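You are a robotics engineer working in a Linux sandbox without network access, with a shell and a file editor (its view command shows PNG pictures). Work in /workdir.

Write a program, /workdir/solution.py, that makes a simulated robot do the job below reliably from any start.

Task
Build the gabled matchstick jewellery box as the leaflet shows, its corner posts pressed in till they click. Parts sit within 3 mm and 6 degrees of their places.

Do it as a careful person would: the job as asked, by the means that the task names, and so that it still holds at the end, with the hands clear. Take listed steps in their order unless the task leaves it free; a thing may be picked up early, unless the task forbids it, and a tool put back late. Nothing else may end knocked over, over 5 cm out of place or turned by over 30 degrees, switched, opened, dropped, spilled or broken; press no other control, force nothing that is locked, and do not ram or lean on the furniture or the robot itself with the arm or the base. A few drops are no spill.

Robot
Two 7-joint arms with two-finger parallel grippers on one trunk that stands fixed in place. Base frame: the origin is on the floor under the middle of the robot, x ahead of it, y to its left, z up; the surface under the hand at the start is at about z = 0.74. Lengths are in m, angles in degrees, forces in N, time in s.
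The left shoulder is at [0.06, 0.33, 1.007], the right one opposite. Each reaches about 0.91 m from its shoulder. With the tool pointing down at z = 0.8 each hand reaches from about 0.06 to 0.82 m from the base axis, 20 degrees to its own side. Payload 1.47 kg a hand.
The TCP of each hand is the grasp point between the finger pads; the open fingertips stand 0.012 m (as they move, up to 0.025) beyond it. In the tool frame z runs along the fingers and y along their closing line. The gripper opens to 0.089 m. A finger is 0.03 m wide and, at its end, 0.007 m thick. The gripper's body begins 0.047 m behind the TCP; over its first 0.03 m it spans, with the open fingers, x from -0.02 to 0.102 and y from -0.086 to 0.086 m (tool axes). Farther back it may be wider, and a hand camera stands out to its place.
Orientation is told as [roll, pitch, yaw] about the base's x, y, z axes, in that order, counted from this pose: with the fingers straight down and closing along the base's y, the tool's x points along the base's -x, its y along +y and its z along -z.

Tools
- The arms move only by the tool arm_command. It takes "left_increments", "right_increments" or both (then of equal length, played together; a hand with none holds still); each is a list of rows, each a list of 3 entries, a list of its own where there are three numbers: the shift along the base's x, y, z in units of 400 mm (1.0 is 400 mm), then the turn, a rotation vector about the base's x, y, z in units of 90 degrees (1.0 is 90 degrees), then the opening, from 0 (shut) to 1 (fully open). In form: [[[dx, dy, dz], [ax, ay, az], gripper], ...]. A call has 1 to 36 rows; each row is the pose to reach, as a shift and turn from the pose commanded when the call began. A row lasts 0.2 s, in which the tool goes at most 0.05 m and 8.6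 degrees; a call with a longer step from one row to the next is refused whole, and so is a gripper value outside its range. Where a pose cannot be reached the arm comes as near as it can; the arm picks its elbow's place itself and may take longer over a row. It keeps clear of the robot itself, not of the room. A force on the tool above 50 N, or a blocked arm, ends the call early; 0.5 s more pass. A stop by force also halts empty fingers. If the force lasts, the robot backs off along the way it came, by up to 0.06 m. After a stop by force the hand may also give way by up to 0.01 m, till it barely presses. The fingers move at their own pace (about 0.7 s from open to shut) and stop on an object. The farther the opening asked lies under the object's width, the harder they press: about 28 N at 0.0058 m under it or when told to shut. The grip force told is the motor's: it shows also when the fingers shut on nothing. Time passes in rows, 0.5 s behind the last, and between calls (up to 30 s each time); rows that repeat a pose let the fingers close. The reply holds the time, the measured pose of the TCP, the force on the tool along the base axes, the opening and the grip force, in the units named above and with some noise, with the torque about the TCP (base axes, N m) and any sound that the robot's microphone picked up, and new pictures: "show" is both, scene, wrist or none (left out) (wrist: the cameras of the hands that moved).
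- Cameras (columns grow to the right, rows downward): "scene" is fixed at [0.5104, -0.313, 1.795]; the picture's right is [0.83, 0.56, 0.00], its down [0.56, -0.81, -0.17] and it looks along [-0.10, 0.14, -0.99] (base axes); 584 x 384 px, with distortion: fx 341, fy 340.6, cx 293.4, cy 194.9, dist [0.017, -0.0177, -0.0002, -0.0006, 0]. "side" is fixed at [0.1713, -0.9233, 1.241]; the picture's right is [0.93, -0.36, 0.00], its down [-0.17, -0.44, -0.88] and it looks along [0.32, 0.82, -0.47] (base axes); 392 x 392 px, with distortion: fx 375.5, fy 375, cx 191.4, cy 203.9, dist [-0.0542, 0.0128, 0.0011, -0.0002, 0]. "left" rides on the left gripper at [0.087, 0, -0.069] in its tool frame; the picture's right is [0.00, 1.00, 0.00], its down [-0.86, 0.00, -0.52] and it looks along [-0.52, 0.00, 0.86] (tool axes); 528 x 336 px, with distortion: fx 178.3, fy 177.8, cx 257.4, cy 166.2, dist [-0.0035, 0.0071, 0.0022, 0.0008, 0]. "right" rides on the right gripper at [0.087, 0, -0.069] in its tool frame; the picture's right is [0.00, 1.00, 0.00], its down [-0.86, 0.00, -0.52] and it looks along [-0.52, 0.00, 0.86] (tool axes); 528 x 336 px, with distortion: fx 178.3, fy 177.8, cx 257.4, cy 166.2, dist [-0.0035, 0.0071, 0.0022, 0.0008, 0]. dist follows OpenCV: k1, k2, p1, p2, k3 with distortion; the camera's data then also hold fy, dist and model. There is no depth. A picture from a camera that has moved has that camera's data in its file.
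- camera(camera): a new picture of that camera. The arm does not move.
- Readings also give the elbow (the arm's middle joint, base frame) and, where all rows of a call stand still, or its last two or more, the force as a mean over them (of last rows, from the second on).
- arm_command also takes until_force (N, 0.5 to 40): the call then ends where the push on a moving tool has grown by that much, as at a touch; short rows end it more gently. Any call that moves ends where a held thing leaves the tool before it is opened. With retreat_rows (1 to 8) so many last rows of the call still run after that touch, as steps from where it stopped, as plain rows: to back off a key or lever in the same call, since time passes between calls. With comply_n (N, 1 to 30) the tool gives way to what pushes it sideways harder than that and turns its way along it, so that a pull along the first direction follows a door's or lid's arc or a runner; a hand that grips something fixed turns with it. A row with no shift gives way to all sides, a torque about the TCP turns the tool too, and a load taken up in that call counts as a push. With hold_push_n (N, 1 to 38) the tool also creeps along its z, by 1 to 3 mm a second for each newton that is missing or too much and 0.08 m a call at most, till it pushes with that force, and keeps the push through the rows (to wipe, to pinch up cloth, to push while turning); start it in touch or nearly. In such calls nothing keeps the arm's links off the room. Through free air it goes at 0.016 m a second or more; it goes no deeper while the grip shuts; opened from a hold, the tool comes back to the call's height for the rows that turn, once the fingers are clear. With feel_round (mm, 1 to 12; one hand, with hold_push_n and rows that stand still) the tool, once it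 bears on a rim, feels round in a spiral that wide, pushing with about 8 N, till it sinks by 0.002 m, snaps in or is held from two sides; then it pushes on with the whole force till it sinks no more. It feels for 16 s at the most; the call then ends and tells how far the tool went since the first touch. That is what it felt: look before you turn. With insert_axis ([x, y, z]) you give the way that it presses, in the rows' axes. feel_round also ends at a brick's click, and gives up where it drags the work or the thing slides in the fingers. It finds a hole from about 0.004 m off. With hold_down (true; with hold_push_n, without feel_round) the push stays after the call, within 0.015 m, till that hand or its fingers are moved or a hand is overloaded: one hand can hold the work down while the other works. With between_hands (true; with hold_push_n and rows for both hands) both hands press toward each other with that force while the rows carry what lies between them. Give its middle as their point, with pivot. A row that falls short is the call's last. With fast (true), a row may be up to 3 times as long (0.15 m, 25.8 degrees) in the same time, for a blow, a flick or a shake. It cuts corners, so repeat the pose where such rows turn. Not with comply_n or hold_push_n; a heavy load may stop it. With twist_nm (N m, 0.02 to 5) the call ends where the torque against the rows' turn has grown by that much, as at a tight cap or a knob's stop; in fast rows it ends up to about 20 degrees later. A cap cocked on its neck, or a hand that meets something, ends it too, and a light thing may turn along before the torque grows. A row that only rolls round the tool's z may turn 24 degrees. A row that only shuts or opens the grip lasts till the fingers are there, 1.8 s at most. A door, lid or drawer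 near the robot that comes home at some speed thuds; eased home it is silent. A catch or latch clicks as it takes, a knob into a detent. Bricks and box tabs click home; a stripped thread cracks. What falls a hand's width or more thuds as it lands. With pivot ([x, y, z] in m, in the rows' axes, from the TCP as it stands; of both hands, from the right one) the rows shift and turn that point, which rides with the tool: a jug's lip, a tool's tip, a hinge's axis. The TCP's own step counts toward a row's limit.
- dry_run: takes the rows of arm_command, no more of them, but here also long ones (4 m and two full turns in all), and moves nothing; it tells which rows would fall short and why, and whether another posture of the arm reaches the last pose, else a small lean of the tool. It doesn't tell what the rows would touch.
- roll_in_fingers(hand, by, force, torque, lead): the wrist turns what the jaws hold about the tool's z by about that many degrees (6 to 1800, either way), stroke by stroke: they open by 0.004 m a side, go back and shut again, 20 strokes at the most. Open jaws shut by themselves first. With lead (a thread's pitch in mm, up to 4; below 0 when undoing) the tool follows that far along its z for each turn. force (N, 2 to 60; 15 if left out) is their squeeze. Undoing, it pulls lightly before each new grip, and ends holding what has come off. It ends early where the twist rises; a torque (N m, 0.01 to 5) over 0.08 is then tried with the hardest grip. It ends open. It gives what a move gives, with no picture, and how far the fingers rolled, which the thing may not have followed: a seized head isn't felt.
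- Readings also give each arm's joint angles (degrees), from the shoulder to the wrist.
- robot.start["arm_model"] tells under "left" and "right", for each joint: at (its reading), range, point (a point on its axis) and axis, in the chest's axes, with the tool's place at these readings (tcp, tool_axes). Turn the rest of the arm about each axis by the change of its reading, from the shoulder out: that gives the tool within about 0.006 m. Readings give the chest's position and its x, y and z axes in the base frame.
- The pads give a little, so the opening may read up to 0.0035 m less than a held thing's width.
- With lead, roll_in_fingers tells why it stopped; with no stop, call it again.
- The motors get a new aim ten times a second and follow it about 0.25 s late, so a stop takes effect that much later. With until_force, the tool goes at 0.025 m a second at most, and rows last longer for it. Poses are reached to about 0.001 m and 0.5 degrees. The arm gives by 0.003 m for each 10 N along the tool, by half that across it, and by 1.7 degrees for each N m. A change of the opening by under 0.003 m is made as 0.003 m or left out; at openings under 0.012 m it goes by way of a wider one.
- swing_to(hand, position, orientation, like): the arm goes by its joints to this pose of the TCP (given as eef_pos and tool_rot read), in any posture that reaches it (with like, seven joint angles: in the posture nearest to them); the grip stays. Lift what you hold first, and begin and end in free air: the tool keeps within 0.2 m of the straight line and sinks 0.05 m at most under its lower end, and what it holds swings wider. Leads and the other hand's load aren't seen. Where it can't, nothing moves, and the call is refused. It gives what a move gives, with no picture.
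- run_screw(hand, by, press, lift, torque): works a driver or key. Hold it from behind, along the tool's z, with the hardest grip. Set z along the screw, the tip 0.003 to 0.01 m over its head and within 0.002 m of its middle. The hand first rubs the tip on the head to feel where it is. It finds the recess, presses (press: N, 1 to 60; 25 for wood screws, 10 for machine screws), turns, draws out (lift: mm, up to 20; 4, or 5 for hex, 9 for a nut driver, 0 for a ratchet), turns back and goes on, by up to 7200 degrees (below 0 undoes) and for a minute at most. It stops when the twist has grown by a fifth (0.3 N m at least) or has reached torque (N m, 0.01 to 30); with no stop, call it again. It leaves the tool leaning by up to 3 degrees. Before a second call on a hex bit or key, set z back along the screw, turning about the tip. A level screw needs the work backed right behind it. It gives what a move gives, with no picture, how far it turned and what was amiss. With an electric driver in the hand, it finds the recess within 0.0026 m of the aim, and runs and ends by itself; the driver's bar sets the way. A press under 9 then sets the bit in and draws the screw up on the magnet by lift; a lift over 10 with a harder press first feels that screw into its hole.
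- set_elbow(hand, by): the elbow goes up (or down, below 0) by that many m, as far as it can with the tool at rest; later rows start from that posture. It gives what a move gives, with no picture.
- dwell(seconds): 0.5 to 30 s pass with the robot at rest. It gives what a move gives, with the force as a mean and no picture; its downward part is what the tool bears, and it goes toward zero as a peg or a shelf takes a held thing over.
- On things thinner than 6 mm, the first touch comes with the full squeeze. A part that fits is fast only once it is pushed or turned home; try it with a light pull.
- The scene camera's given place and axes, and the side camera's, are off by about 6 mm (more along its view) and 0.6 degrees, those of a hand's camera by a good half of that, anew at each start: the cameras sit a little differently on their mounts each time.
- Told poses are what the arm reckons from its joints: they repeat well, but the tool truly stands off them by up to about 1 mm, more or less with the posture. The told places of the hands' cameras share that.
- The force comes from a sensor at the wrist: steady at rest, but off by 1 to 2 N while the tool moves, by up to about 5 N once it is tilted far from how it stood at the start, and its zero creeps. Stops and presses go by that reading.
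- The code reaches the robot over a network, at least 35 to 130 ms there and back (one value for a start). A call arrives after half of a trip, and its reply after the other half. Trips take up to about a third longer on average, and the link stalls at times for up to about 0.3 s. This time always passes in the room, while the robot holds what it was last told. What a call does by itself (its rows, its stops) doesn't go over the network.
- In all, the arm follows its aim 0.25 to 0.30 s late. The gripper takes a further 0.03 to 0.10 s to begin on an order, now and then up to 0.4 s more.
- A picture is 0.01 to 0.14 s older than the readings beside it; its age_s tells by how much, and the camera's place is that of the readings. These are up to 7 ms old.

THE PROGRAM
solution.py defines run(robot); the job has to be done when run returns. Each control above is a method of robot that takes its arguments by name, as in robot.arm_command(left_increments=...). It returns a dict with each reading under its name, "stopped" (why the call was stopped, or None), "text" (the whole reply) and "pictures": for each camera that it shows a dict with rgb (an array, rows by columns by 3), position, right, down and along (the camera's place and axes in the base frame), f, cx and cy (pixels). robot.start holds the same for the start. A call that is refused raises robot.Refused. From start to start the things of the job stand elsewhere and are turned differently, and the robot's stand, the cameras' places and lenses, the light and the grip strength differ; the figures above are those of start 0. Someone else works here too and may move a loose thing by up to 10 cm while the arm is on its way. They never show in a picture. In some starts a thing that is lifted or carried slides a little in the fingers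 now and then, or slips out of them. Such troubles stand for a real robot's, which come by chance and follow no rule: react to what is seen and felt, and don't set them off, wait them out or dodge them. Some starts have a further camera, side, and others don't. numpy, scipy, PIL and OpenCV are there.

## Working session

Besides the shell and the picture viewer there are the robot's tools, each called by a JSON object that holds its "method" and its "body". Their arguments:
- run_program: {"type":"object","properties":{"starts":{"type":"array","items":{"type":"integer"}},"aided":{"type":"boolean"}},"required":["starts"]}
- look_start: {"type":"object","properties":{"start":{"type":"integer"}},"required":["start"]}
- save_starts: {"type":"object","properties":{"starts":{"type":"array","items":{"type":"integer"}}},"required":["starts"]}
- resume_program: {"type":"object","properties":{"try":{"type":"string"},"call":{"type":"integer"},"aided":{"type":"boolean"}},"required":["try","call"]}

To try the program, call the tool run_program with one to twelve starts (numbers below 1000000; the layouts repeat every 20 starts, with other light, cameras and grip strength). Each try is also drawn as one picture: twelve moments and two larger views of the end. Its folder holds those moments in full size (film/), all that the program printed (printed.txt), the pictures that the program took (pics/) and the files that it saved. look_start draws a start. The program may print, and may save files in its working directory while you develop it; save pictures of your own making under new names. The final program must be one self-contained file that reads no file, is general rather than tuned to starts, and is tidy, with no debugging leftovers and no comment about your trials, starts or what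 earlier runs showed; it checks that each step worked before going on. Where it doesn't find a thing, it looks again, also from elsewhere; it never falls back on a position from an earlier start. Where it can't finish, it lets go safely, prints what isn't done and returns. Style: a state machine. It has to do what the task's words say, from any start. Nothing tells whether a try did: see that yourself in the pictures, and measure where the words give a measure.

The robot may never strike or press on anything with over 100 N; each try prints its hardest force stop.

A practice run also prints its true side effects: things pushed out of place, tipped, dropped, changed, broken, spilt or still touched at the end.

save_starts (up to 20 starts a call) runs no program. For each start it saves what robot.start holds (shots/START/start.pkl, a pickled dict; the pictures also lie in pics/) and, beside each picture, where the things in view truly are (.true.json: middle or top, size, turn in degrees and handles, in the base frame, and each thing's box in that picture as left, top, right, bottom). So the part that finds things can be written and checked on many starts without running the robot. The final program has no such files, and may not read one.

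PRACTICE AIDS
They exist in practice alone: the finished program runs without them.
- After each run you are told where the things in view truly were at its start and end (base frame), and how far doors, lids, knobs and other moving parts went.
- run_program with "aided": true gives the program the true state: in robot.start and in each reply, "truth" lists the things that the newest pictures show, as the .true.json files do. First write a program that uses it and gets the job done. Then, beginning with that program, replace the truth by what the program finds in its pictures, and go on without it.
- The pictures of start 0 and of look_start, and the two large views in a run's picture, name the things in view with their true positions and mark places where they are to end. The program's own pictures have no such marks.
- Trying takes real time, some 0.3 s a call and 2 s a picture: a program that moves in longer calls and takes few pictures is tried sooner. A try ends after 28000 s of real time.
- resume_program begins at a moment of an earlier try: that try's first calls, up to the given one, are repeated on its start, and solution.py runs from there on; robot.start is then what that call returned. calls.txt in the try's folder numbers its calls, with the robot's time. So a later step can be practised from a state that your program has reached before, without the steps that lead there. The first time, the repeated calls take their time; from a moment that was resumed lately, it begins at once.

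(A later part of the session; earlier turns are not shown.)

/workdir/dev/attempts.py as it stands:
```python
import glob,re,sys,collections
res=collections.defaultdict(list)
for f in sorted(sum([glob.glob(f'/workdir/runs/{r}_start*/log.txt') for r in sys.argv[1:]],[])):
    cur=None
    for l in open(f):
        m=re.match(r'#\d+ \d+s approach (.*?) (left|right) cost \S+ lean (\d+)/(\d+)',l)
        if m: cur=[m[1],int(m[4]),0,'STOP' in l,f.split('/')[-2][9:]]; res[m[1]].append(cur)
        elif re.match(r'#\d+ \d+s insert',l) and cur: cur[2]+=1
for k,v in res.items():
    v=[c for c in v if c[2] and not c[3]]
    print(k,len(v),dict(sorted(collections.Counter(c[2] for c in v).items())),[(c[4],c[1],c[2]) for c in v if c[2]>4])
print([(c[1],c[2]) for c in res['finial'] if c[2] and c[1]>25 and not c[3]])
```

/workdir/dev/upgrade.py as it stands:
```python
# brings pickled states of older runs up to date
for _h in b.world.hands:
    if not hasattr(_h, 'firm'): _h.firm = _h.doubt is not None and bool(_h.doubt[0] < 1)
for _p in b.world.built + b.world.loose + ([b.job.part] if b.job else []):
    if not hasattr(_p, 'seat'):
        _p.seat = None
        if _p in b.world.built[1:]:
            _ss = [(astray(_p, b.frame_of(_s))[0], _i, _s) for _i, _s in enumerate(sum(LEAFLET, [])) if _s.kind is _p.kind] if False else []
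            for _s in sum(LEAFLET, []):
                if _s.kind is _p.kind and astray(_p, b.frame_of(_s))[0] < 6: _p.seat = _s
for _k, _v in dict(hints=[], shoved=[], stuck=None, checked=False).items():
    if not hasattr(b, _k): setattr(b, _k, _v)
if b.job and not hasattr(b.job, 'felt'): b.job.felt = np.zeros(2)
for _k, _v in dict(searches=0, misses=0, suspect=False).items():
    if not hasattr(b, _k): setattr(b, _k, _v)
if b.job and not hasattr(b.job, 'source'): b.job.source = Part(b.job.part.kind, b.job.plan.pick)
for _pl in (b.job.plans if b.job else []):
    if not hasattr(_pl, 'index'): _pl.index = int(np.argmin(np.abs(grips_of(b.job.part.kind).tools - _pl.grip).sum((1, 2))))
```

```bash
cd /workdir && ls && cat clean.sh && cat build.sh && wc -l src/*.py && python dev/attempts.py 034 | tail -40
```

```text
__pycache__
build.sh
clean.sh
dev
pics
rs.sh
runs
shots
solution.py
src
start0
v
#!/bin/bash
# builds the final program
cd /workdir; cat src/*.py | grep -v '^ *TRACE(' > solution.py; python -m py_compile solution.py && wc -l solution.py; grep -c TRACE solution.py
#!/bin/bash
# usage: build.sh [extra dev files]
cd /workdir; cat src/*.py "$@" > solution.py; python -m py_compile solution.py && wc -l solution.py
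    19 src/00_head.py
   153 src/10_geometry.py
    59 src/15_shape.py
   189 src/20_parts.py
   240 src/30_vision.py
   374 src/35_finding.py
   120 src/37_outlines.py
   323 src/40_arm.py
   102 src/45_space.py
   251 src/47_grasp.py
   137 src/48_shove.py
   426 src/50_world.py
   531 src/60_builder.py
  2924 total
post 32 {1: 31, 2: 1} []
dish 16 {1: 16} []
cushion 8 {1: 8} []
long wall 16 {1: 15, 2: 1} []
end wall 16 {1: 10, 2: 6} []
lid 8 {1: 8} []
gable 16 {1: 12, 2: 2, 3: 1, 6: 1} [('163', 0, 6)]
roof panel 16 {1: 14, 3: 1, 10: 1} [('169', 5, 10)]
ridge 8 {1: 8} []
finial 17 {1: 16, 16: 1} [('199', 81, 16)]
[(40, 1), (81, 16), (40, 1)]
```

```bash
cd /workdir && cat dev/attempts.py; cat dev/lg.sh; cat runs/034_start199/printed.txt | tail -30; cat runs/034_start169/printed.txt | tail; cat runs/034_start163/printed.txt | tail
```

```text
import glob,re,sys,collections
res=collections.defaultdict(list)
for f in sorted(sum([glob.glob(f'/workdir/runs/{r}_start*/log.txt') for r in sys.argv[1:]],[])):
    cur=None
    for l in open(f):
        m=re.match(r'#\d+ \d+s approach (.*?) (left|right) cost \S+ lean (\d+)/(\d+)',l)
        if m: cur=[m[1],int(m[4]),0,'STOP' in l,f.split('/')[-2][9:]]; res[m[1]].append(cur)
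        elif re.match(r'#\d+ \d+s insert',l) and cur: cur[2]+=1
for k,v in res.items():
    v=[c for c in v if c[2] and not c[3]]
    print(k,len(v),dict(sorted(collections.Counter(c[2] for c in v).items())),[(c[4],c[1],c[2]) for c in v if c[2]>4])
print([(c[1],c[2]) for c in res['finial'] if c[2] and c[1]>25 and not c[3]])
#!/bin/bash
# lg.sh RUN fromcall [lines]: the log in brief
awk -v n=$2 '/^#/{c=substr($1,2)+0} c>=n' /workdir/runs/$1/log.txt | grep -v "insert\|carrier\|measure\|align\|width\|stops so far: .*'\]$\|rss\| choose $\|press\|release\| carry $\| grasp $\| recover $\| verify $" | sed -e 's/np.float64//g' -e 's/shift \[[^]]*\]//' -e 's/  */ /g' | cut -c1-${W:-170} | head -${3:-30}
Hitch: the roof panel has left the fingers.
Hitch: the finial did not go in.
END #1467 4281s hitches 2 left 0
END #1137 3155s hitches 0 left 0
Hitch: the fingers met something beside the roof panel.
END #1148 3112s hitches 1 left 0
```

```bash
cd /workdir && cat src/60_builder.py
```

```text
# --------------------------------------------------------------------------
# The state machine.
# --------------------------------------------------------------------------

SEARCH = 0.75 * np.array([(0, 0), (0, 0), (1, 0), (-1, 0), (0, 1), (0, -1), (0, 0), (1, 1), (-1, -1), (1, -1), (-1, 1),
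                          (2, 0), (-2, 0), (0, 2), (0, -2)])
CHAMFERED = (POST, DISH, CUSHION)
RACK_DEPTH = 12
MOST_HITCHES, MOST_SEARCHES, MOST_LOOKS = 40, 12, 40


class Job:
    """One part on its way to a seat or, with no seat, to a place where it is put down."""

    def __init__(self, part, plans, seat, carrier):
        self.part, self.plans = part, plans
        self.cost = sum(plan.cost for plan in plans)
        self.watchers, self.clicks, self.source = [], 0, None
        self.head_for(seat, carrier, plans[-1].put, part.kind.stroke if seat else RACK_DEPTH)

    def head_for(self, seat, carrier, frame, stroke):
        self.seat, self.carrier, self.place, self.stroke = seat, carrier, inverse(carrier.pose) @ frame, stroke
        self.attempts = self.hitches = 0
        self.felt = np.zeros(2)

    @property
    def plan(self):
        return self.plans[0]

    @property
    def hand(self):
        return self.plan.hand

    @property
    def goal(self):
        return self.carrier.pose @ self.place

    @property
    def offset(self):
        """How far the held part is from its place."""
        middle = self.part.kind.middle
        return carry(self.hand.seen @ self.hand.in_hand, middle) - carry(self.goal, middle)

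    @property
    def height(self):
        return self.offset[2]

    def feel(self):
        """Notes to which side the rim that the part bears on pushes it."""
        push = self.hand.force[:2]
        opening = np.clip(self.offset[:2] + np.clip(0.7 * push, -0.8, 0.8), -1.3, 1.3)
        self.felt += (opening - self.felt) * push ** 2 / (push ** 2 + 1)


class Builder:
    """Each state is a method that returns the next one."""

    def __init__(self, robot):
        self.world = World(robot)
        self.steps = [list(step) for step in LEAFLET]
        self.job = self.spot = self.stuck = None
        self.banned, self.hints, self.shoved = set(), [], []
        self.hitches = self.surveys = self.searches = self.looks = self.misses = 0
        self.board_lost = self.checked = self.suspect = False

    def run(self):
        state = self.survey
        while state:
            try:
                state = state()
            except Exception as hitch:
                print(f"Hitch: {hitch}.")
                self.hitches += 1
                self.board_lost |= isinstance(hitch, Lost)
                state = self.recover if self.hitches < MOST_HITCHES else self.give_up

    def survey(self):
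        """Looks over the whole board, from other places each time."""
        world = self.world
        self.surveys += 1
        world.find_board()
        views = world.tour((-30, 0, 30)[self.surveys % 3])
        self.board_lost = False
        efforts = range(min(self.surveys, 3))
        world.take_stock(views, world.board.pose[:3, 3], np.array([225, 530]), efforts, self.likely())
        return self.take_count

    def inspect(self):
        """Looks closely round a spot for the parts that are missing, and whether those on the lid have moved."""
        world = self.world
        self.looks += 1
        if self.looks > MOST_LOOKS:
            return self.give_up
        views = world.close_ups(self.spot, (-25, 0, 25)[self.looks % 3])
        for _ in range(2 if views else 0):
            world.take_stock(views, self.spot, np.array([135, 135]), (1, 2), self.likely())
            if not self.unseat(views):
                break
        return self.take_count

    def take_count(self):
        """Goes on with the work if all parts are accounted for, or have been looked for well."""
        self.searches *= bool(self.world.missing())
        return self.search if self.world.missing() and self.searches < 4 else self.choose

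    def search(self):
        """Looks for missing parts in turn over the whole board, and closely where wood may lie on wood."""
        world = self.world
        places = [None] + [part for part in world.built + world.loose if part.kind in (BASE, LID)] + self.hints[-1:]
        place = places[self.searches % len(places)]
        self.searches += 1
        if self.searches > MOST_SEARCHES:
            return self.give_up
        self.spot = place and place.middle
        return self.inspect if place else self.survey

    def likely(self):
        """Where missing parts are looked for first: where they last were, and in the seats that are next."""
        seats = self.next_seats() if self.world.built else []
        return self.hints + [Part(seat.kind, self.frame_of(seat)) for seat in seats]

    def next_seats(self):
        return next((step for step in self.steps if step), [])

    def unseat(self, views):
        """Takes the first step whose part on the lid has left its seat as undone, and all later ones."""
        world = self.world
        for part in world.built[1:]:
            if part.seat.carrier is BASE or np.linalg.norm((part.middle - self.spot)[:2]) > 135:
                continue
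            before = part.pose
            share, count = world.refit(part, views, [before])
            if count > 15 and (share < 0.35 or not self.sits(part, part.seat, 3)):
                print(f"The {part.kind.name} has left its place.")
                undone = [other for other in world.built[1:] if other is part or other.seat.step > part.seat.step]
                for other in undone:
                    world.built.remove(other)
                    self.steps[other.seat.step].append(other.seat)
                self.hints = self.hints + undone
                return True
            part.pose = before
        return False

    def sits(self, part, seat, tolerance):
        distance, angle = astray(part, self.frame_of(seat))
        return distance < tolerance and angle < 2 * tolerance

    def accept(self, part, seat):
        """Counts a part as built in."""
        if seat.carrier is BASE and part.kind is not LID:
            part.pose = self.frame_of(seat)
        else:
            part.pose = min(part.pose @ part.kind.likes, key=lambda frame: gap(frame, self.frame_of(seat))[1])
        part.seat = seat
        self.world.loose.remove(part)
        self.world.built.append(part)
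        self.steps[seat.step].remove(seat)
        self.banned.clear()
        self.job, self.hints = None, []
        return self.choose

    def choose(self):
        """Picks the next part, its seat, the hand and the grip."""
        world, seats = self.world, self.next_seats()
        if not seats or self.suspect:
            return self.finish if self.checked and not self.suspect else self.check
        parts = [part for part in world.loose if any(part.kind is seat.kind for seat in seats)]
        if not parts or not world.built:
            return self.search
        for part, seat in itertools.product(parts, seats):
            if part.vague:
                return self.doubt(part)
            if part.kind is seat.kind and part.kind is not POST and self.sits(part, seat, 2.8):
                return self.accept(part, seat)
        seats = sorted(seats, key=lambda seat: (seat.kind is CUSHION, -self.frame_of(seat)[0, 3]))
        strays = [part for part in parts if not part.flat or gap(part.pose, world.built[0].pose)[0] < 130]
        strays.sort(key=lambda part: -part.middle[2])
        offers = [[(part, seat) for seat in seats if seat.kind is part.kind] for part in strays]
        offers += [[(part, seat) for part in parts if part.kind is seat.kind and part not in strays] for seat in seats]
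        for pairs in filter(None, offers) if self.misses < 3 else ():
            self.job = self.job_for(pairs, direct) or self.detour(pairs)
            if self.job:
                self.job.part.pose = self.job.plan.pick
                self.checked = False
                return self.approach
        if self.misses < 3:
            self.banned.clear()
        self.misses = 0
        beside = [other for other in world.loose if not other.flat
                  and any(np.linalg.norm(other.middle - part.middle) < 110 for part in parts)]
        self.stuck = [part for part in dict.fromkeys((strays or parts) + beside) if not world.rack_of(part)]
        return self.drag if self.stuck else self.doubt(parts[0])

    def doubt(self, part):
        """Forgets where a part lies, so that it is looked for anew."""
        self.world.loose.remove(part)
        self.spot, self.job = part.middle, None
        self.hints = self.hints[-2:] + [part]
        return self.inspect

    def tried_with(self, part):
        """The directions in which it was tried to move a part from where it now lies."""
        return [way for middle, way in self.shoved if np.linalg.norm(middle - part.middle) < 15]

    def drag(self):
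        """Slides a part that cannot be gripped where it lies to where there is more room round it."""
        world = self.world
        for part in [part for part in self.stuck if len(self.tried_with(part)) % 3 < 2]:
            ways = drags(world.hands, part, world.relief(part, ()), world.board, self.tried_with(part))
            for hand, tools, joints, opening in ways[:6]:
                world.make_way(hand)
                hand.set_opening(opening)
                if world.hover(hand, raised(tools[0], 25), joints):
                    way = unit(tools[:7][-1, :3, 3] - tools[0, :3, 3])
                    TRACE("drags", hand.name, part.kind.name, part.middle, tools[-1, :3, 3] - tools[0, :3, 3], turn_of(tools[-1, :3, :3] @ tools[0, :3, :3].T), tools[0, :3, 2], opening)
                    self.shoved.append((part.middle, way))
                    world.drag(hand, part, tools)
                    return self.doubt(part)
        return self.shove

    def shove(self):
        """Pushes such a part from the side."""
        world = self.world
        for part in self.stuck:
            ways = shoves(world.hands, part, world.relief(part, ()), world.board, self.tried_with(part))
            for hand, start, end, joints, shift in itertools.islice(ways, 8):
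                world.make_way(hand)
                hand.set_opening(0)
                if world.hover(hand, raised(start, 25), joints):
                    TRACE("shove", hand.name, part.kind.name, part.middle, shift, start[:3, 2])
                    self.shoved.append((part.middle, unit(shift)))
                    world.push(hand, part, start, end)
                    return self.doubt(part)
        self.shoved.clear()
        return self.doubt(self.stuck[0])

    def carrier_of(self, seat):
        return next(part for part in self.world.built if part.kind is seat.carrier)

    def frame_of(self, seat):
        return self.carrier_of(seat).pose @ seat.place

    def berths(self, part, seat, spaces):
        relief = self.world.relief(part, spaces)
        return (Berth(part.kind, part.pose, relief, 35, not part.level),
                Berth(part.kind, self.frame_of(seat), relief, part.kind.stroke + 20))

    def job_for(self, pairs, planner):
        """The cheapest job that brings one of these parts to its seat, well away from the leaflet if it can."""
        for spaces in ((LEAFLET_SPACE,), ()):
            options = [(part, planner(self.world.hands, *self.berths(part, seat, spaces), self.banned), seat)
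                       for part, seat in pairs]
            jobs = [Job(part, plans, seat, self.carrier_of(seat)) for part, plans, seat in options if plans]
            if jobs:
                return min(jobs, key=lambda job: job.cost)
        return None

    def detour(self, pairs):
        """A job for a part that lies awkwardly: to be put down on the way, to change hands, or both."""
        jobs = [self.stopover(*pairs[0], direct)]
        if jobs[0] is None or jobs[0].cost > 11:
            jobs.append(self.job_for(pairs[:1], relay))
        return min(filter(None, jobs), key=lambda job: job.cost, default=None) or self.stopover(*pairs[0], relay)

    def stopover(self, part, seat, planner):
        world = self.world
        source, target = self.berths(part, seat, ())
        if not source.rate(world.hands, shortlist([source], 95, 12), 95):
            return None
        for frame in world.places_for(part):
            stop = Berth(part.kind, frame, source.around, 35)
            plans = direct(world.hands, source, stop, self.banned)
            if plans and planner(world.hands, stop, target, ()):
                return Job(part, plans, None, world.board)
        return None

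    def approach(self):
        """Brings the open fingers over the part and checks that it is still there."""
        world, part, plan, hand = self.world, self.job.part, self.job.plan, self.job.hand
        world.make_way(hand)
        hand.set_opening(plan.pick_opening)
        if not world.hover(hand, standing_off(part, part.pose @ plan.grip), plan.pick_joints):
            self.banned.add(plan.key)
            return self.choose
        views = world.look([hand])[0]
        before, racks = part.pose, world.rack_of(part)
        spread = FLAT / 6 if racks else FLAT / 2 if part.flat else FREE / (4, 4, 20, 4, 4, 4)
        share = confirm(views, [part] + racks, world.scene, spread, (5, 3, 2))
        colours = gain(views, part, world.scene)
        TRACE("pick", views, part, share, before, colours)
        if share + 0.5 * colours > 0.65 and astray(part, before)[0] < 5:
            return self.grasp
        part.pose = before
        return self.grasp if self.looks > (1 if share > 0.27 else 4) and colours > -0.1 else self.doubt(part)

    def grasp(self):
        """Goes down round the part, closes and lifts it."""
        world, job, part, plan, hand = self.world, self.job, self.job.part, self.job.plan, self.job.hand
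        tool = inverse(hand.shift) @ part.pose @ plan.grip
        above = standing_off(part, tool)
        self.banned.add(plan.key)
        self.misses += 1
        if not hand.glide(raised(above, max(hand.aim[2, 3] - above[2, 3] - 3, 0)), above, tool, stride=4.5, rest=1,
                          until_force=7):
            raise Hitch(f"the fingers met something beside the {part.kind.name}")
        hand.hold(part, plan, part.flat and plan.width < BROAD)
        self.banned.remove(plan.key)
        self.misses = 0
        world.loose.remove(part)
        for other in world.loose:
            if not other.flat and part.kind.holds(carry(inverse(part.pose) @ other.pose, other.kind.skin), 6).any():
                other.vague = True
        job.source, job.clicks = Part(part.kind, part.pose), hand.clicks
        hand.glide(pose(upward(part.kind, part.pose) * 16) @ hand.aim, stride=4, until_force=20)
        return self.hand_over if len(job.plans) > 1 else self.carry

    def hand_over(self):
        """Holds the part out for the other hand, which takes it on."""
        world, job, (first, second) = self.world, self.job, self.job.plans
        giver, taker, part = first.hand, second.hand, job.part
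        if not world.travel(giver, first.put @ first.grip, first.put_joints, world.relief()):
            raise Hitch(f"there is no way to hold the {part.kind.name} out")
        giver.shift = taker.shift = np.eye(4)
        part.pose = giver.tool @ giver.in_hand @ inverse(first.put) @ second.pick
        tool = part.pose @ second.grip
        ready = tool @ placed(z=-RELAY_BACK)
        taker.set_opening(second.pick_opening)
        if not world.travel(taker, ready, taker.chain.solve(ready, second.pick_joints)[0][0], world.relief()):
            raise Hitch(f"the other hand cannot get to the {part.kind.name}")
        giver.settle()
        taker.glide(tool @ placed(z=-45), stride=20)
        try:
            if not taker.glide(tool, stride=4.5, rest=1, until_force=5):
                raise Hitch(f"the other hand met the {part.kind.name}")
            taker.hold(part, second, False)
        except Hitch:
            taker.glide(ready, stride=15)
            raise
        job.plans = [second]
        job.clicks = taker.clicks
        giver.let_go(first.put_opening)
        giver.glide(giver.aim @ placed(z=-RELAY_BACK), stride=15)
        return self.carry

    def carry(self):
        """Takes the part to above its place and brings the other camera there."""
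        world, job, hand = self.world, self.job, self.job.hand
        over = raised(job.goal, job.stroke + 10) @ inverse(hand.in_hand)
        if gap(world.cleared(hand, over), hand.tool)[0] > 25:
            world.make_way(hand)
            if not world.hover(hand, over, job.plan.put_joints):
                world.back_off(hand)
                if not world.hover(hand, over, job.plan.put_joints):
                    raise Hitch(f"there is no way over for the {job.part.kind.name}")
        job.watchers = [hand] + [world.other(hand)] * world.watch(hand, job.goal, job.attempts > 0)
        return self.align

    def align(self):
        """Brings the part just over the mouth of its place, a little to one side if it did not go in before."""
        world, job, hand, kind = self.world, self.job, self.job.hand, self.job.part.kind
        for look in range(4):
            world.measure_load(hand, job.watchers, job.carrier, look == 0 and job.attempts % 5 == 1)
            offset = turn(EZ * np.degrees(np.arctan2(*job.carrier.pose[1::-1, 0]))) @ np.r_[SEARCH[job.attempts], 0]
            mouth = pose(offset + np.r_[job.felt, 0]) @ raised(job.goal, job.stroke + 2.5)
            miss = np.abs(job.part.corners - carry(mouth, kind.corners)).max(0)
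            if miss[:2].max() > 0.35 or miss[2] > 1.5:
                tool = hand.tool_for(mouth)
                if hand.aim[2, 3] > tool[2, 3] + 6:
                    hand.glide(raised(tool, hand.aim[2, 3] - tool[2, 3]))
                    if not hand.glide(raised(tool, 6), stride=4.5, until_force=6):
                        raise Hitch(f"the {kind.name} met something over its place")
                hand.poise(tool)
            if miss.max() < 2.5:
                break
        return self.insert

    def sink(self):
        """Lowers the part, feeling its way at the mouth and near the bottom; True if it rests in its place."""
        job, hand = self.job, self.job.hand
        steps = itertools.chain((4, 2, 3), itertools.repeat(3))
        while True:
            before = job.height
            if before < (-6 if job.seat else -40):
                job.hitches, self.suspect = 3, True
                raise Hitch(f"there is nothing under the {job.part.kind.name}")
            if 12 < before < job.stroke - 5:
                free = hand.lower(before - 4, 4, until_force=8, comply_n=3, rest=1)
            else:
                free = hand.lower(2 if hand.force[2] > 0.8 else next(steps), 1, rest=1, until_force=8)
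            TRACE("insert", hand, job.height)
            if not free or hand.touching or job.height > before - 0.2:
                break
        return job.height < min(max(job.stroke / 2, 2), 15) + 12 * (job.seat is None and job.attempts > 4)

    def insert(self):
        """Lowers the part into its place; if it sticks, eases it in or lifts it for another attempt."""
        job, hand = self.job, self.job.hand
        hand.tare()
        home = self.sink()
        if job.part.kind in CHAMFERED or job.height < job.stroke - 8:
            for options in (dict(comply_n=3), dict(feel_round=2.5))[:1 + (job.part.kind in CHAMFERED)]:
                if not home:
                    before = job.height
                    hand.bear_down(10, 8, **options)
                    hand.ease()
                    TRACE("insert", hand, job.height)
                    home = job.height < before - 2.5 and self.sink()
        if home:
            return self.release
        job.feel()
        hand.withdraw(job.stroke + 4 - job.height + max(hand.force[2], 0) / 2)
        job.attempts += 1
        if job.attempts == len(SEARCH):
            job.hitches, self.suspect = 3, True
            raise Hitch(f"the {job.part.kind.name} did not go in")
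        return self.carry if job.attempts % 6 == 0 else self.align

    def release(self):
        """Lets go and lifts the hand clear."""
        world, job, hand = self.world, self.job, self.job.hand
        hand.ease()
        world.loose.append(job.part)
        hand.let_go(job.plan.put_opening)
        world.lift_clear(hand)
        if job.seat is None:
            return self.doubt(job.part)
        return self.press if job.part.kind is POST and hand.clicks == job.clicks else self.verify

    def press(self):
        """Presses on the top of the post with the shut fingertips till it clicks."""
        job, hand = self.job, self.job.hand
        tips = gripper(0).tips @ hand.seen[:3, :3].T
        lowest = tips[tips[:, 2] < tips[:, 2].min() + 2.5].mean(0)
        tool = inverse(hand.shift) @ pose(carry(job.goal, EZ * POST.high[2]) - lowest, hand.seen[:3, :3])
        hand.glide(raised(tool, max(hand.aim[2, 3] - tool[2, 3], 15)), opening=0, rest=2)
        hand.tare()
        if not hand.glide(raised(tool, 5), stride=3, rest=1, until_force=5):
            raise Hitch("the post is not in its socket")
        for _ in range(16):
            hand.lower(6 if hand.force[2] < 25 else 3, 1.5, comply_n=3)
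            TRACE("press", hand.force, hand.tool[2, 3] - tool[2, 3])
            if hand.clicks > job.clicks or hand.force[2] > 40 or hand.tool[2, 3] < tool[2, 3] - 4:
                break
        self.world.lift_clear(hand)
        if hand.clicks == job.clicks:
            raise Hitch("the post did not click")
        return self.verify

    def verify(self):
        """Checks that the part sits in its seat."""
        world, job, part = self.world, self.job, self.job.part
        views = world.look(job.watchers)[0]
        share, _ = world.refit(part, views, [job.goal, part.pose, raised(job.goal, 4), raised(job.goal, job.stroke)])
        TRACE("verify", views, part, share, job.goal, 0)
        if part.kind is not POST and (share < 0.3 or not self.sits(part, job.seat, 2.4)):
            raise Hitch(f"the {part.kind.name} does not sit in its place")
        self.looks = 0
        return self.accept(part, job.seat)

    def check(self):
        """Looks over the box: when it is finished, and when a part would not go in."""
        self.checked, self.suspect = not self.suspect, False
        self.spot = max((part.middle for part in self.world.built), key=lambda middle: middle[2]) * EZ
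        self.spot += self.world.built[0].middle * (1, 1, 0)
        return self.inspect

    def recover(self):
        """After a hitch: goes on with a part that is still held, or puts it back; else looks for it."""
        world, job = self.world, self.job
        for hand in world.hands:
            hand.settle()
            hand.tare()
        if job is None:
            return self.survey
        hand, part = job.hand, job.part
        if hand.holding:
            job.hitches += 1
            if job.hitches > 2 and job.seat is None:
                return self.abandon
            world.lift_clear(hand)
            return self.lay_aside if job.hitches > 2 or len(job.plans) > 1 else self.carry
        if hand.load:
            hand.let_go(job.plan.pick_opening)
            world.loose.append(part)
        world.lift_clear(hand)
        if self.board_lost:
            return self.survey
        return self.doubt(part) if part in world.loose else self.choose

    def lay_aside(self):
        """Sends the held part to an empty rack, a free place or where it came from, to be gripped anew there."""
        world, job, plan = self.world, self.job, self.job.plan
        self.banned.add(plan.key)
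        relief, frames = world.relief(spaces=()), world.places_for(job.part)
        frames.insert(0 if job.source.flat else len(frames), job.source.pose)
        for frame in frames:
            for way in Berth(job.part.kind, frame, relief, 35).rate([plan.hand], np.array([plan.index]), 95).values():
                job.plans, (plan.put, plan.put_joints, plan.put_opening) = [plan], way[1:]
                job.head_for(None, world.board, plan.put, RACK_DEPTH)
                return self.carry
        return self.abandon

    def abandon(self):
        """Sets a held part down on whatever lies beneath it."""
        world, hand, part = self.world, self.job.hand, self.job.part
        hand.lower(hand.tool[2, 3] - TABLE_HEIGHT, 4.5, until_force=4)
        world.loose.append(part)
        hand.let_go(self.job.plan.pick_opening)
        world.lift_clear(hand)
        return self.doubt(part)

    def give_up(self):
        """Lets go safely and tells what is not done."""
        try:
            if self.job and self.job.hand.holding:
                self.abandon()
            self.finish()
        except Exception as hitch:
            print(f"Hitch: {hitch}.")
        print("Not done:", ", ".join(seat.kind.name for step in self.steps for seat in step) or "the last check")

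    def finish(self):
        """Takes the hands clear."""
        for hand in self.world.hands:
            self.world.make_way(hand)


def run(robot):
    Builder(robot).run()
```

```bash
cd /workdir && grep -n "approach finial" runs/034_start199/log.txt | cut -c1-200; awk '/approach finial/{c++} c==1' runs/034_start199/log.txt | sed -e 's/np.float64//g' -e 's/  */ /g' | cut -c1-190 | head -150
```

```text
469:#1128 3348s approach finial right cost 1.4 lean 1/9 w 16 open 32/32 at [ 562. -301.  763.] to [618. -34. 913.]
490:#1174 3445s approach finial right cost 6.9 lean 12/81 w 16 open 32/32 at [ 517. -431.  747.] to [619.  82. 912.]
602:#1396 4135s approach finial left cost 5.4 lean 50/40 w 16 open 32/32 at [450.   1. 759.] to [618.  81. 912.]
#1128 3348s approach finial right cost 1.4 lean 1/9 w 16 open 32/32 at [ 562. -301. 763.] to [618. -34. 913.]
 pick finial share 0.76 col 0.93 off [ 0.53 0.73 -0.01] [-0.06 2.28 0.15] shift [ 0.77 0.4 -0.18] true-seen [-1.2 -0. -1. ] tilt 0 081_pick.jpg
#1132 3361s grasp 
 width 16.0 15.6
#1135 3368s carry 
#1146 3387s align watchers 2
 slid [-0.26 0.42 0.65 -0.04 -5.71 0.01] 0.6363636363636364 False (0, 0) 14.0
 measure share 0.61 n 31 slide [-0.3 0.1 -0. -0. 0.5 -0. ] off [-0.98 2.24 25.89] [4.67 1.4 0.33] true-seen [ 0.6 -2.3 -1.3] tilt 7 082_measure.jpg
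 carrier ((0.8596491228070176), 343)
 measure share 0.65 n 36 slide [ 0.4 -0. -0.2 0. -1.2 0. ] off [ 1.65 -0.37 12.45] [ 1.63 0.48 -0.28] true-seen [-0.1 -1.5 -0.7] tilt 2 083_measure.jpg
 carrier ((0.8081761006289309), 257)
#1162 3415s insert 
 insert h 9.24 F [-0.2 0.3 0.8] M [ 0.01 -0.01 0. ] lat [ 0.48 -0.1 ]
 insert h 5.54 F [ 0.1 0.1 -0.1] M [-0.01 0.01 0. ] lat [-0.07 -0.21]
 insert h 3.14 F [ 0. 0. -0.1] M [0.01 0.02 0. ] lat [ 0.28 -0.3 ]
 insert h -0.16 F [ 0.2 0.1 -0.1] M [-0.02 0.05 0. ] lat [ 0.18 -0.1 ]
 insert h -0.66 F [-0.4 0. 2.7] M [-0.02 0.01 0.01] lat [0.73 0.11]
#1167 3430s release 
#1171 3439s verify 
 verify finial share 0.60 col 0.00 off [ 0.11 -0.84 0.14] [1.07 1.74 0.38] shift [0.76 0.51 0.71] true-seen [-0.5 -1.1 -1.4] tilt 0 084_verify.jpg
#1174 3443s choose 
```

```bash
cd /workdir && sed -n 490,640p runs/034_start199/log.txt | sed -e 's/np.float64//g' -e 's/  */ /g' | cut -c1-170 | grep -v carrier | head -130
```

```text
#1174 3445s approach finial right cost 6.9 lean 12/81 w 16 open 32/32 at [ 517. -431. 747.] to [619. 82. 912.]
 pick finial share 0.97 col 0.96 off [ 0.51 0.66 -0.04] [-0.83 -3.08 -0.97] shift [ 1.26 0.45 -0.29] true-seen [-1.3 -0.1 -0.3] tilt 90 085_pick.jpg
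#1184 3460s grasp 
 width 14.8 15.6
#1187 3465s carry 
#1197 3489s align watchers 2
 measure share 0.89 n 39 slide [ 1.6 0.2 -1.9 -0. 0. 0.1] off [ 0.06 2.15 38.94] [-0.13 0.21 -0.18] true-seen [-1. -1.2 -1.6] tilt 3 086_measure.jpg
 measure share 0.65 n 26 slide [ 0.8 0.9 -1.3 -0. -0. 0.1] off [ 0.03 -1.15 12.27] [-0.06 0.26 -0.35] true-seen [-0.1 -1. -1. ] tilt 3 087_measure.jpg
#1207 3511s insert 
 insert h 10.32 F [-0.3 -0.1 2.8] M [-0.04 -0.06 0.01] lat [-0.19 0.18]
#1209 3518s align watchers 2
 measure share 0.62 n 24 slide [ 1.1 0.8 -1.5 -0. 0.1 0.1] off [-0.49 0.1 13.67] [-0.08 -0.3 0.26] true-seen [-0.5 -1.4 -1.4] tilt 3 088_measure.jpg
#1213 3550s insert 
 insert h 10.47 F [-0.2 -0.1 2.7] M [-0.02 -0.05 0. ] lat [ 0.51 -0.06]
#1215 3557s align watchers 2
 measure share 0.67 n 26 slide [ 1.8 0.9 -1.9 -0. 0.2 0.1] off [ 0.26 0.23 14.2 ] [-0.38 0.07 -0.2 ] true-seen [-0.4 -1.5 -1.9] tilt 3 089_measure.jpg
#1222 3572s insert 
 insert h 10.79 F [-0.5 0. 3.6] M [-0.04 -0.07 -0.02] lat [ 1.25 -0.3 ]
#1224 3582s align watchers 2
 measure share 0.51 n 18 slide [ 0.6 0.8 -1.8 -0. -0. 0.1] off [ 0.86 -0.36 12.86] [ 0.42 0.27 -0.31] true-seen [-0. -0.9 -1.5] tilt 4 090_measure.jpg
#1228 3592s insert 
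 insert h 10.44 F [-0.5 -0.3 3.1] M [-0.01 -0.03 -0.02] lat [-0.38 0.47]
#1230 3599s align watchers 2
 measure share 0.53 n 16 slide [ 0.6 1.3 -1.1 -0.1 -0.2 0.1] off [-0.28 -0.08 13.04] [0.13 0.01 0.18] true-seen [ 0.2 -0.1 -0.7] tilt 3 091_measure.jpg
#1237 3614s insert 
 insert h 9.92 F [-0.4 -0.1 3. ] M [ 0. -0.03 -0.01] lat [0.04 0.13]
#1239 3622s align watchers 2
 measure share 0.51 n 20 slide [ 0.9 0.7 -1.4 -0. 0.1 0.1] off [ 0.18 0.52 14.31] [-0.27 -0.25 0.21] true-seen [-0.2 -0.7 -1. ] tilt 3 092_measure.jpg
#1246 3637s insert 
 insert h 10.43 F [-0.2 0.4 3. ] M [-0.05 -0.06 -0.02] lat [-0.24 -0.62]
#1248 3645s carry 
#1249 3649s align watchers 2
 measure share 0.53 n 21 slide [ 1. 0.9 -1.8 -0. 0.2 0.1] off [-0.51 -0.29 14. ] [ 0.04 0.26 -0.41] true-seen [ 0.4 -0.8 -1.7] tilt 4 093_measure.jpg
#1253 3680s insert 
 insert h 10.78 F [-0.5 0.1 3.3] M [-0.02 -0.05 -0.02] lat [-0.2 0.02]
#1255 3689s align watchers 2
 measure share 0.68 n 23 slide [ 2. 1. -1.9 -0. 0.3 0.1] off [-0.52 0.14 14.08] [-0.38 -0.58 0.17] true-seen [ 0.6 -1.1 -2.7] tilt 3 094_measure.jpg
#1260 3702s insert 
 insert h 11.56 F [-0.4 -0.4 4. ] M [-0.04 -0.04 -0.02] lat [0.88 0.63]
#1262 3711s align watchers 2
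 measure share 0.53 n 19 slide [ 1.3 0.8 -2.2 -0. 0.4 0.1] off [ 0.45 1.09 12.5 ] [0.11 0.07 0.02] true-seen [ 0.4 -1. -2.1] tilt 4 095_measure.jpg
#1269 3726s insert 
 insert h 11.17 F [-0.6 -0.4 4.1] M [-0.04 -0.06 -0.01] lat [-0.42 -1.09]
#1271 3734s align watchers 2
 measure share 0.63 n 22 slide [ 1.4 1.1 -1.7 -0.1 0.1 0.1] off [-0.58 -1.78 13.3 ] [ 0.43 0.05 -0.02] true-seen [ 0.4 -0.1 -1.9] tilt 4 096_measure.jpg
#1276 3746s insert 
 insert h 11.03 F [-0.2 -0.1 3. ] M [-0.02 -0.05 0. ] lat [ 0.94 -0.77]
#1278 3755s align watchers 2
 measure share 0.57 n 20 slide [ 0.5 1. -1.3 -0. -0.4 0.1] off [ 1.24 -1.06 12.29] [ 0.18 0.43 -0. ] true-seen [-0.3 0.3 -0.9] tilt 3 097_measure.jpg
#1282 3765s insert 
 insert h 10.62 F [-0.3 -0.2 3. ] M [-0.02 -0.02 -0.01] lat [-1.46 0.18]
#1284 3774s align watchers 2
 measure share 0.64 n 23 slide [ 1.5 0.8 -1.6 -0. 0.9 0.1] off [-1.4 0.83 15.24] [-0.52 -0.94 -0.01] true-seen [ 0.3 -0.5 -2.9] tilt 3 098_measure.jpg
 measure share 0.74 n 26 slide [ 1.2 0.8 -1.4 -0. 0.6 0.1] off [ 1.06 0.16 12.67] [-0.08 -0.15 0.04] true-seen [-0.2 -0.9 -2.3] tilt 4 099_measure.jpg
#1291 3816s insert 
 insert h 10.84 F [-0.6 -0.2 4. ] M [-0.02 -0.05 0. ] lat [1.3 0.42]
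#1293 3828s carry 
#1302 3852s align watchers 2
 measure share 0.85 n 34 slide [ 1.1 0.7 -1.4 -0. 0.3 0.1] off [ 0.5 0.46 38.53] [ 0.17 -0.05 0.08] true-seen [ 0.3 -0.4 -2.1] tilt 4 100_measure.jpg
 measure share 0.72 n 26 slide [ 1.4 1.1 -1.1 -0.1 0.5 0.1] off [-1.7 -0.23 13.59] [ 0.02 -0.13 -0.05] true-seen [ 0.5 0.2 -2.2] tilt 4 101_measure.jpg
#1311 3873s insert 
 insert h 11.66 F [-0.6 -0.3 4.2] M [-0.04 -0.06 -0.01] lat [-1.44 -0.03]
#1313 3886s align watchers 2
 measure share 0.75 n 27 slide [ 1.6 1.1 -1.1 -0.1 0.8 0.1] off [-1.66 0. 13.77] [-0.19 -0.42 0.05] true-seen [ 0.5 0.1 -2.3] tilt 4 102_measure.jpg
#1317 3897s insert 
 insert h 11.78 F [ 0. -0.5 3.9] M [-0.04 -0.04 -0.02] lat [0.08 1.13]
#1319 3907s align watchers 2
 measure share 0.59 n 22 slide [ 2.1 0.7 -2.3 -0. 0.4 0.1] off [-0.1 1.97 13.73] [-0.04 0.35 0.04] true-seen [ 0.8 -0.8 -3.3] tilt 4 103_measure.jpg
 measure share 0.70 n 26 slide [ 1.8 0.9 -1.7 -0. 0.8 0.1] off [-0.46 -1.9 12.87] [-0.19 -0.44 -0.03] true-seen [ 0.1 -0.9 -2.4] tilt 4 104_measure.jpg
#1330 3939s insert 
 insert h 11.98 F [0.7 0.7 4.2] M [-0.06 -0.09 0. ] lat [-0.21 -1.62]
 HITCH the finial did not go in
#1332 3951s recover 
#1335 3964s lay_aside 
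#1335 3970s carry 
#1347 4018s align watchers 2
 measure share 0.96 n 43 slide [ 0.5 0.5 -1.5 -0. -1.1 -0. ] off [ 1.54 1.87 22.25] [1.79 0.05 0.39] true-seen [-0.5 0.1 -0.3] tilt 94 105_measure.jpg
 measure share 0.98 n 40 slide [ 0.5 0.3 -1.6 -0. -0.9 -0.1] off [-0.2 0.07 15.27] [ 0. 0.01 -0.14] true-seen [-0.8 -0.1 -0.3] tilt 93 106_measure.jpg
#1359 4041s insert 
 insert h 10.97 F [-0.4 -0.1 0.1] M [ 0.01 -0.05 0.01] lat [0.11 0.07]
 insert h 8.87 F [-0.4 0.1 0.1] M [-0.03 -0.04 0.01] lat [0.21 0.07]
 insert h 5.67 F [ 0. -0.1 0.1] M [0.01 0.01 0. ] lat [ 0.1 -0.03]
 insert h 2.07 F [ 0. -0.3 -0.4] M [0.03 0.02 0.02] lat [ 0.18 -0.03]
 insert h -0.43 F [-0.1 -0.4 0.5] M [0.04 0.03 0.02] lat [-0.22 -0.33]
 insert h -0.43 F [-1.9 -1.7 6.1] M [-0.04 0.09 0.02] lat [-0.12 -0.23]
#1365 4062s release 
#1368 4070s inspect 
#1384 4106s choose 
#1384 4106s check 
#1384 4106s inspect 
#1396 4133s choose 
#1396 4135s approach finial left cost 5.4 lean 50/40 w 16 open 32/32 at [450. 1. 759.] to [618. 81. 912.]
 pick finial share 0.91 col 0.97 off [ 0.16 -0.28 -0.02] [0.36 0. 0.48] shift [0.13 0.11 0.46] true-seen [-0.9 0.7 -0.9] tilt 90 107_pick.jpg
#1402 4150s grasp 
 width 14.8 15.6
#1405 4157s carry 
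#1422 4193s align watchers 2
 measure share 0.80 n 43 slide [ 0.2 0. 0.5 -0. 0.4 0. ] off [-0.48 -0.45 35.85] [-0.04 -0.2 0.15] true-seen [ 0.5 -0.8 -0.6] tilt 1 108_measure.jpg
 measure share 0.72 n 38 slide [-0.2 0.2 -0.6 -0. 0.7 -0. ] off [ 0.09 0.9 13.16] [ 0.36 -0.11 0.2 ] true-seen [-0.3 0.1 -0.9] tilt 3 109_measure.jpg
#1432 4215s insert 
 insert h 8.26 F [-0.1 0.1 0. ] M [-0.02 -0.02 0.01] lat [-0.28 -0.14]
 insert h 6.26 F [-0.1 0.1 0.1] M [ 0.01 -0.02 0.01] lat [-0.07 -0.15]
 insert h 2.96 F [-0.1 0.1 0. ] M [-0.01 -0.02 0.01] lat [ 0.23 -0.16]
 insert h 0.36 F [-0.2 0.1 0.7] M [-0.02 -0.03 0.02] lat [ 0.24 -0.16]
 insert h 0.08 F [-0.8 0.5 4.5] M [-0.12 0. -0.01] lat [ 0.79 -0.24]
#1437 4229s release 
#1441 4239s verify 
 verify finial share 0.69 col 0.00 off [-0.03 0.29 0.6 ] [ 0.47 -0.14 0.05] shift [ 0.01 -0.9 1.38] true-seen [-0.2 -0.3 -1.4] tilt 0 110_verify.jpg
#1444 4243s choose 
#1444 4243s check 
#1444 4243s inspect 
#1465 4274s choose 
#1465 4274s finish 
END #1467 4281s left []
```

```bash
cd /workdir && ./clean.sh && python dev/lint.py; awk 'length>120' solution.py | wc -l; cp solution.py /tmp/final_v10.py; rm -rf /tmp/src_v10; cp -r src /tmp/src_v10; head -30 solution.py; grep -n -i "truth\|open(\|pickle\|start [0-9]" solution.py; md5sum solution.py
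```

```text
2911 solution.py
0
0
"""Builds the gabled matchstick jewellery box as its leaflet shows.

The hand cameras survey the board, and models of the parts are fitted to their pictures. Then, step by step, one
hand takes a part to its seat while the other watches, feels it in and checks that it sits. A part that has slipped
or been moved is looked for and picked up again. The Builder at the end of the file is the state machine.
"""

import collections
import contextlib
import functools
import itertools

import cv2
import numpy as np
from scipy import ndimage, sparse
from scipy.spatial import ConvexHull
from scipy.spatial.transform import Rotation


# --------------------------------------------------------------------------
# Poses and solids. Lengths are in mm, angles in degrees, poses are 4 x 4.
# --------------------------------------------------------------------------

EX, EY, EZ = np.eye(3)


def unit(v):
    return v / (np.linalg.norm(v, axis=-1, keepdims=True) + 1e-12)


558b260ecbd7b94de85bdbd613441c49  solution.py
```

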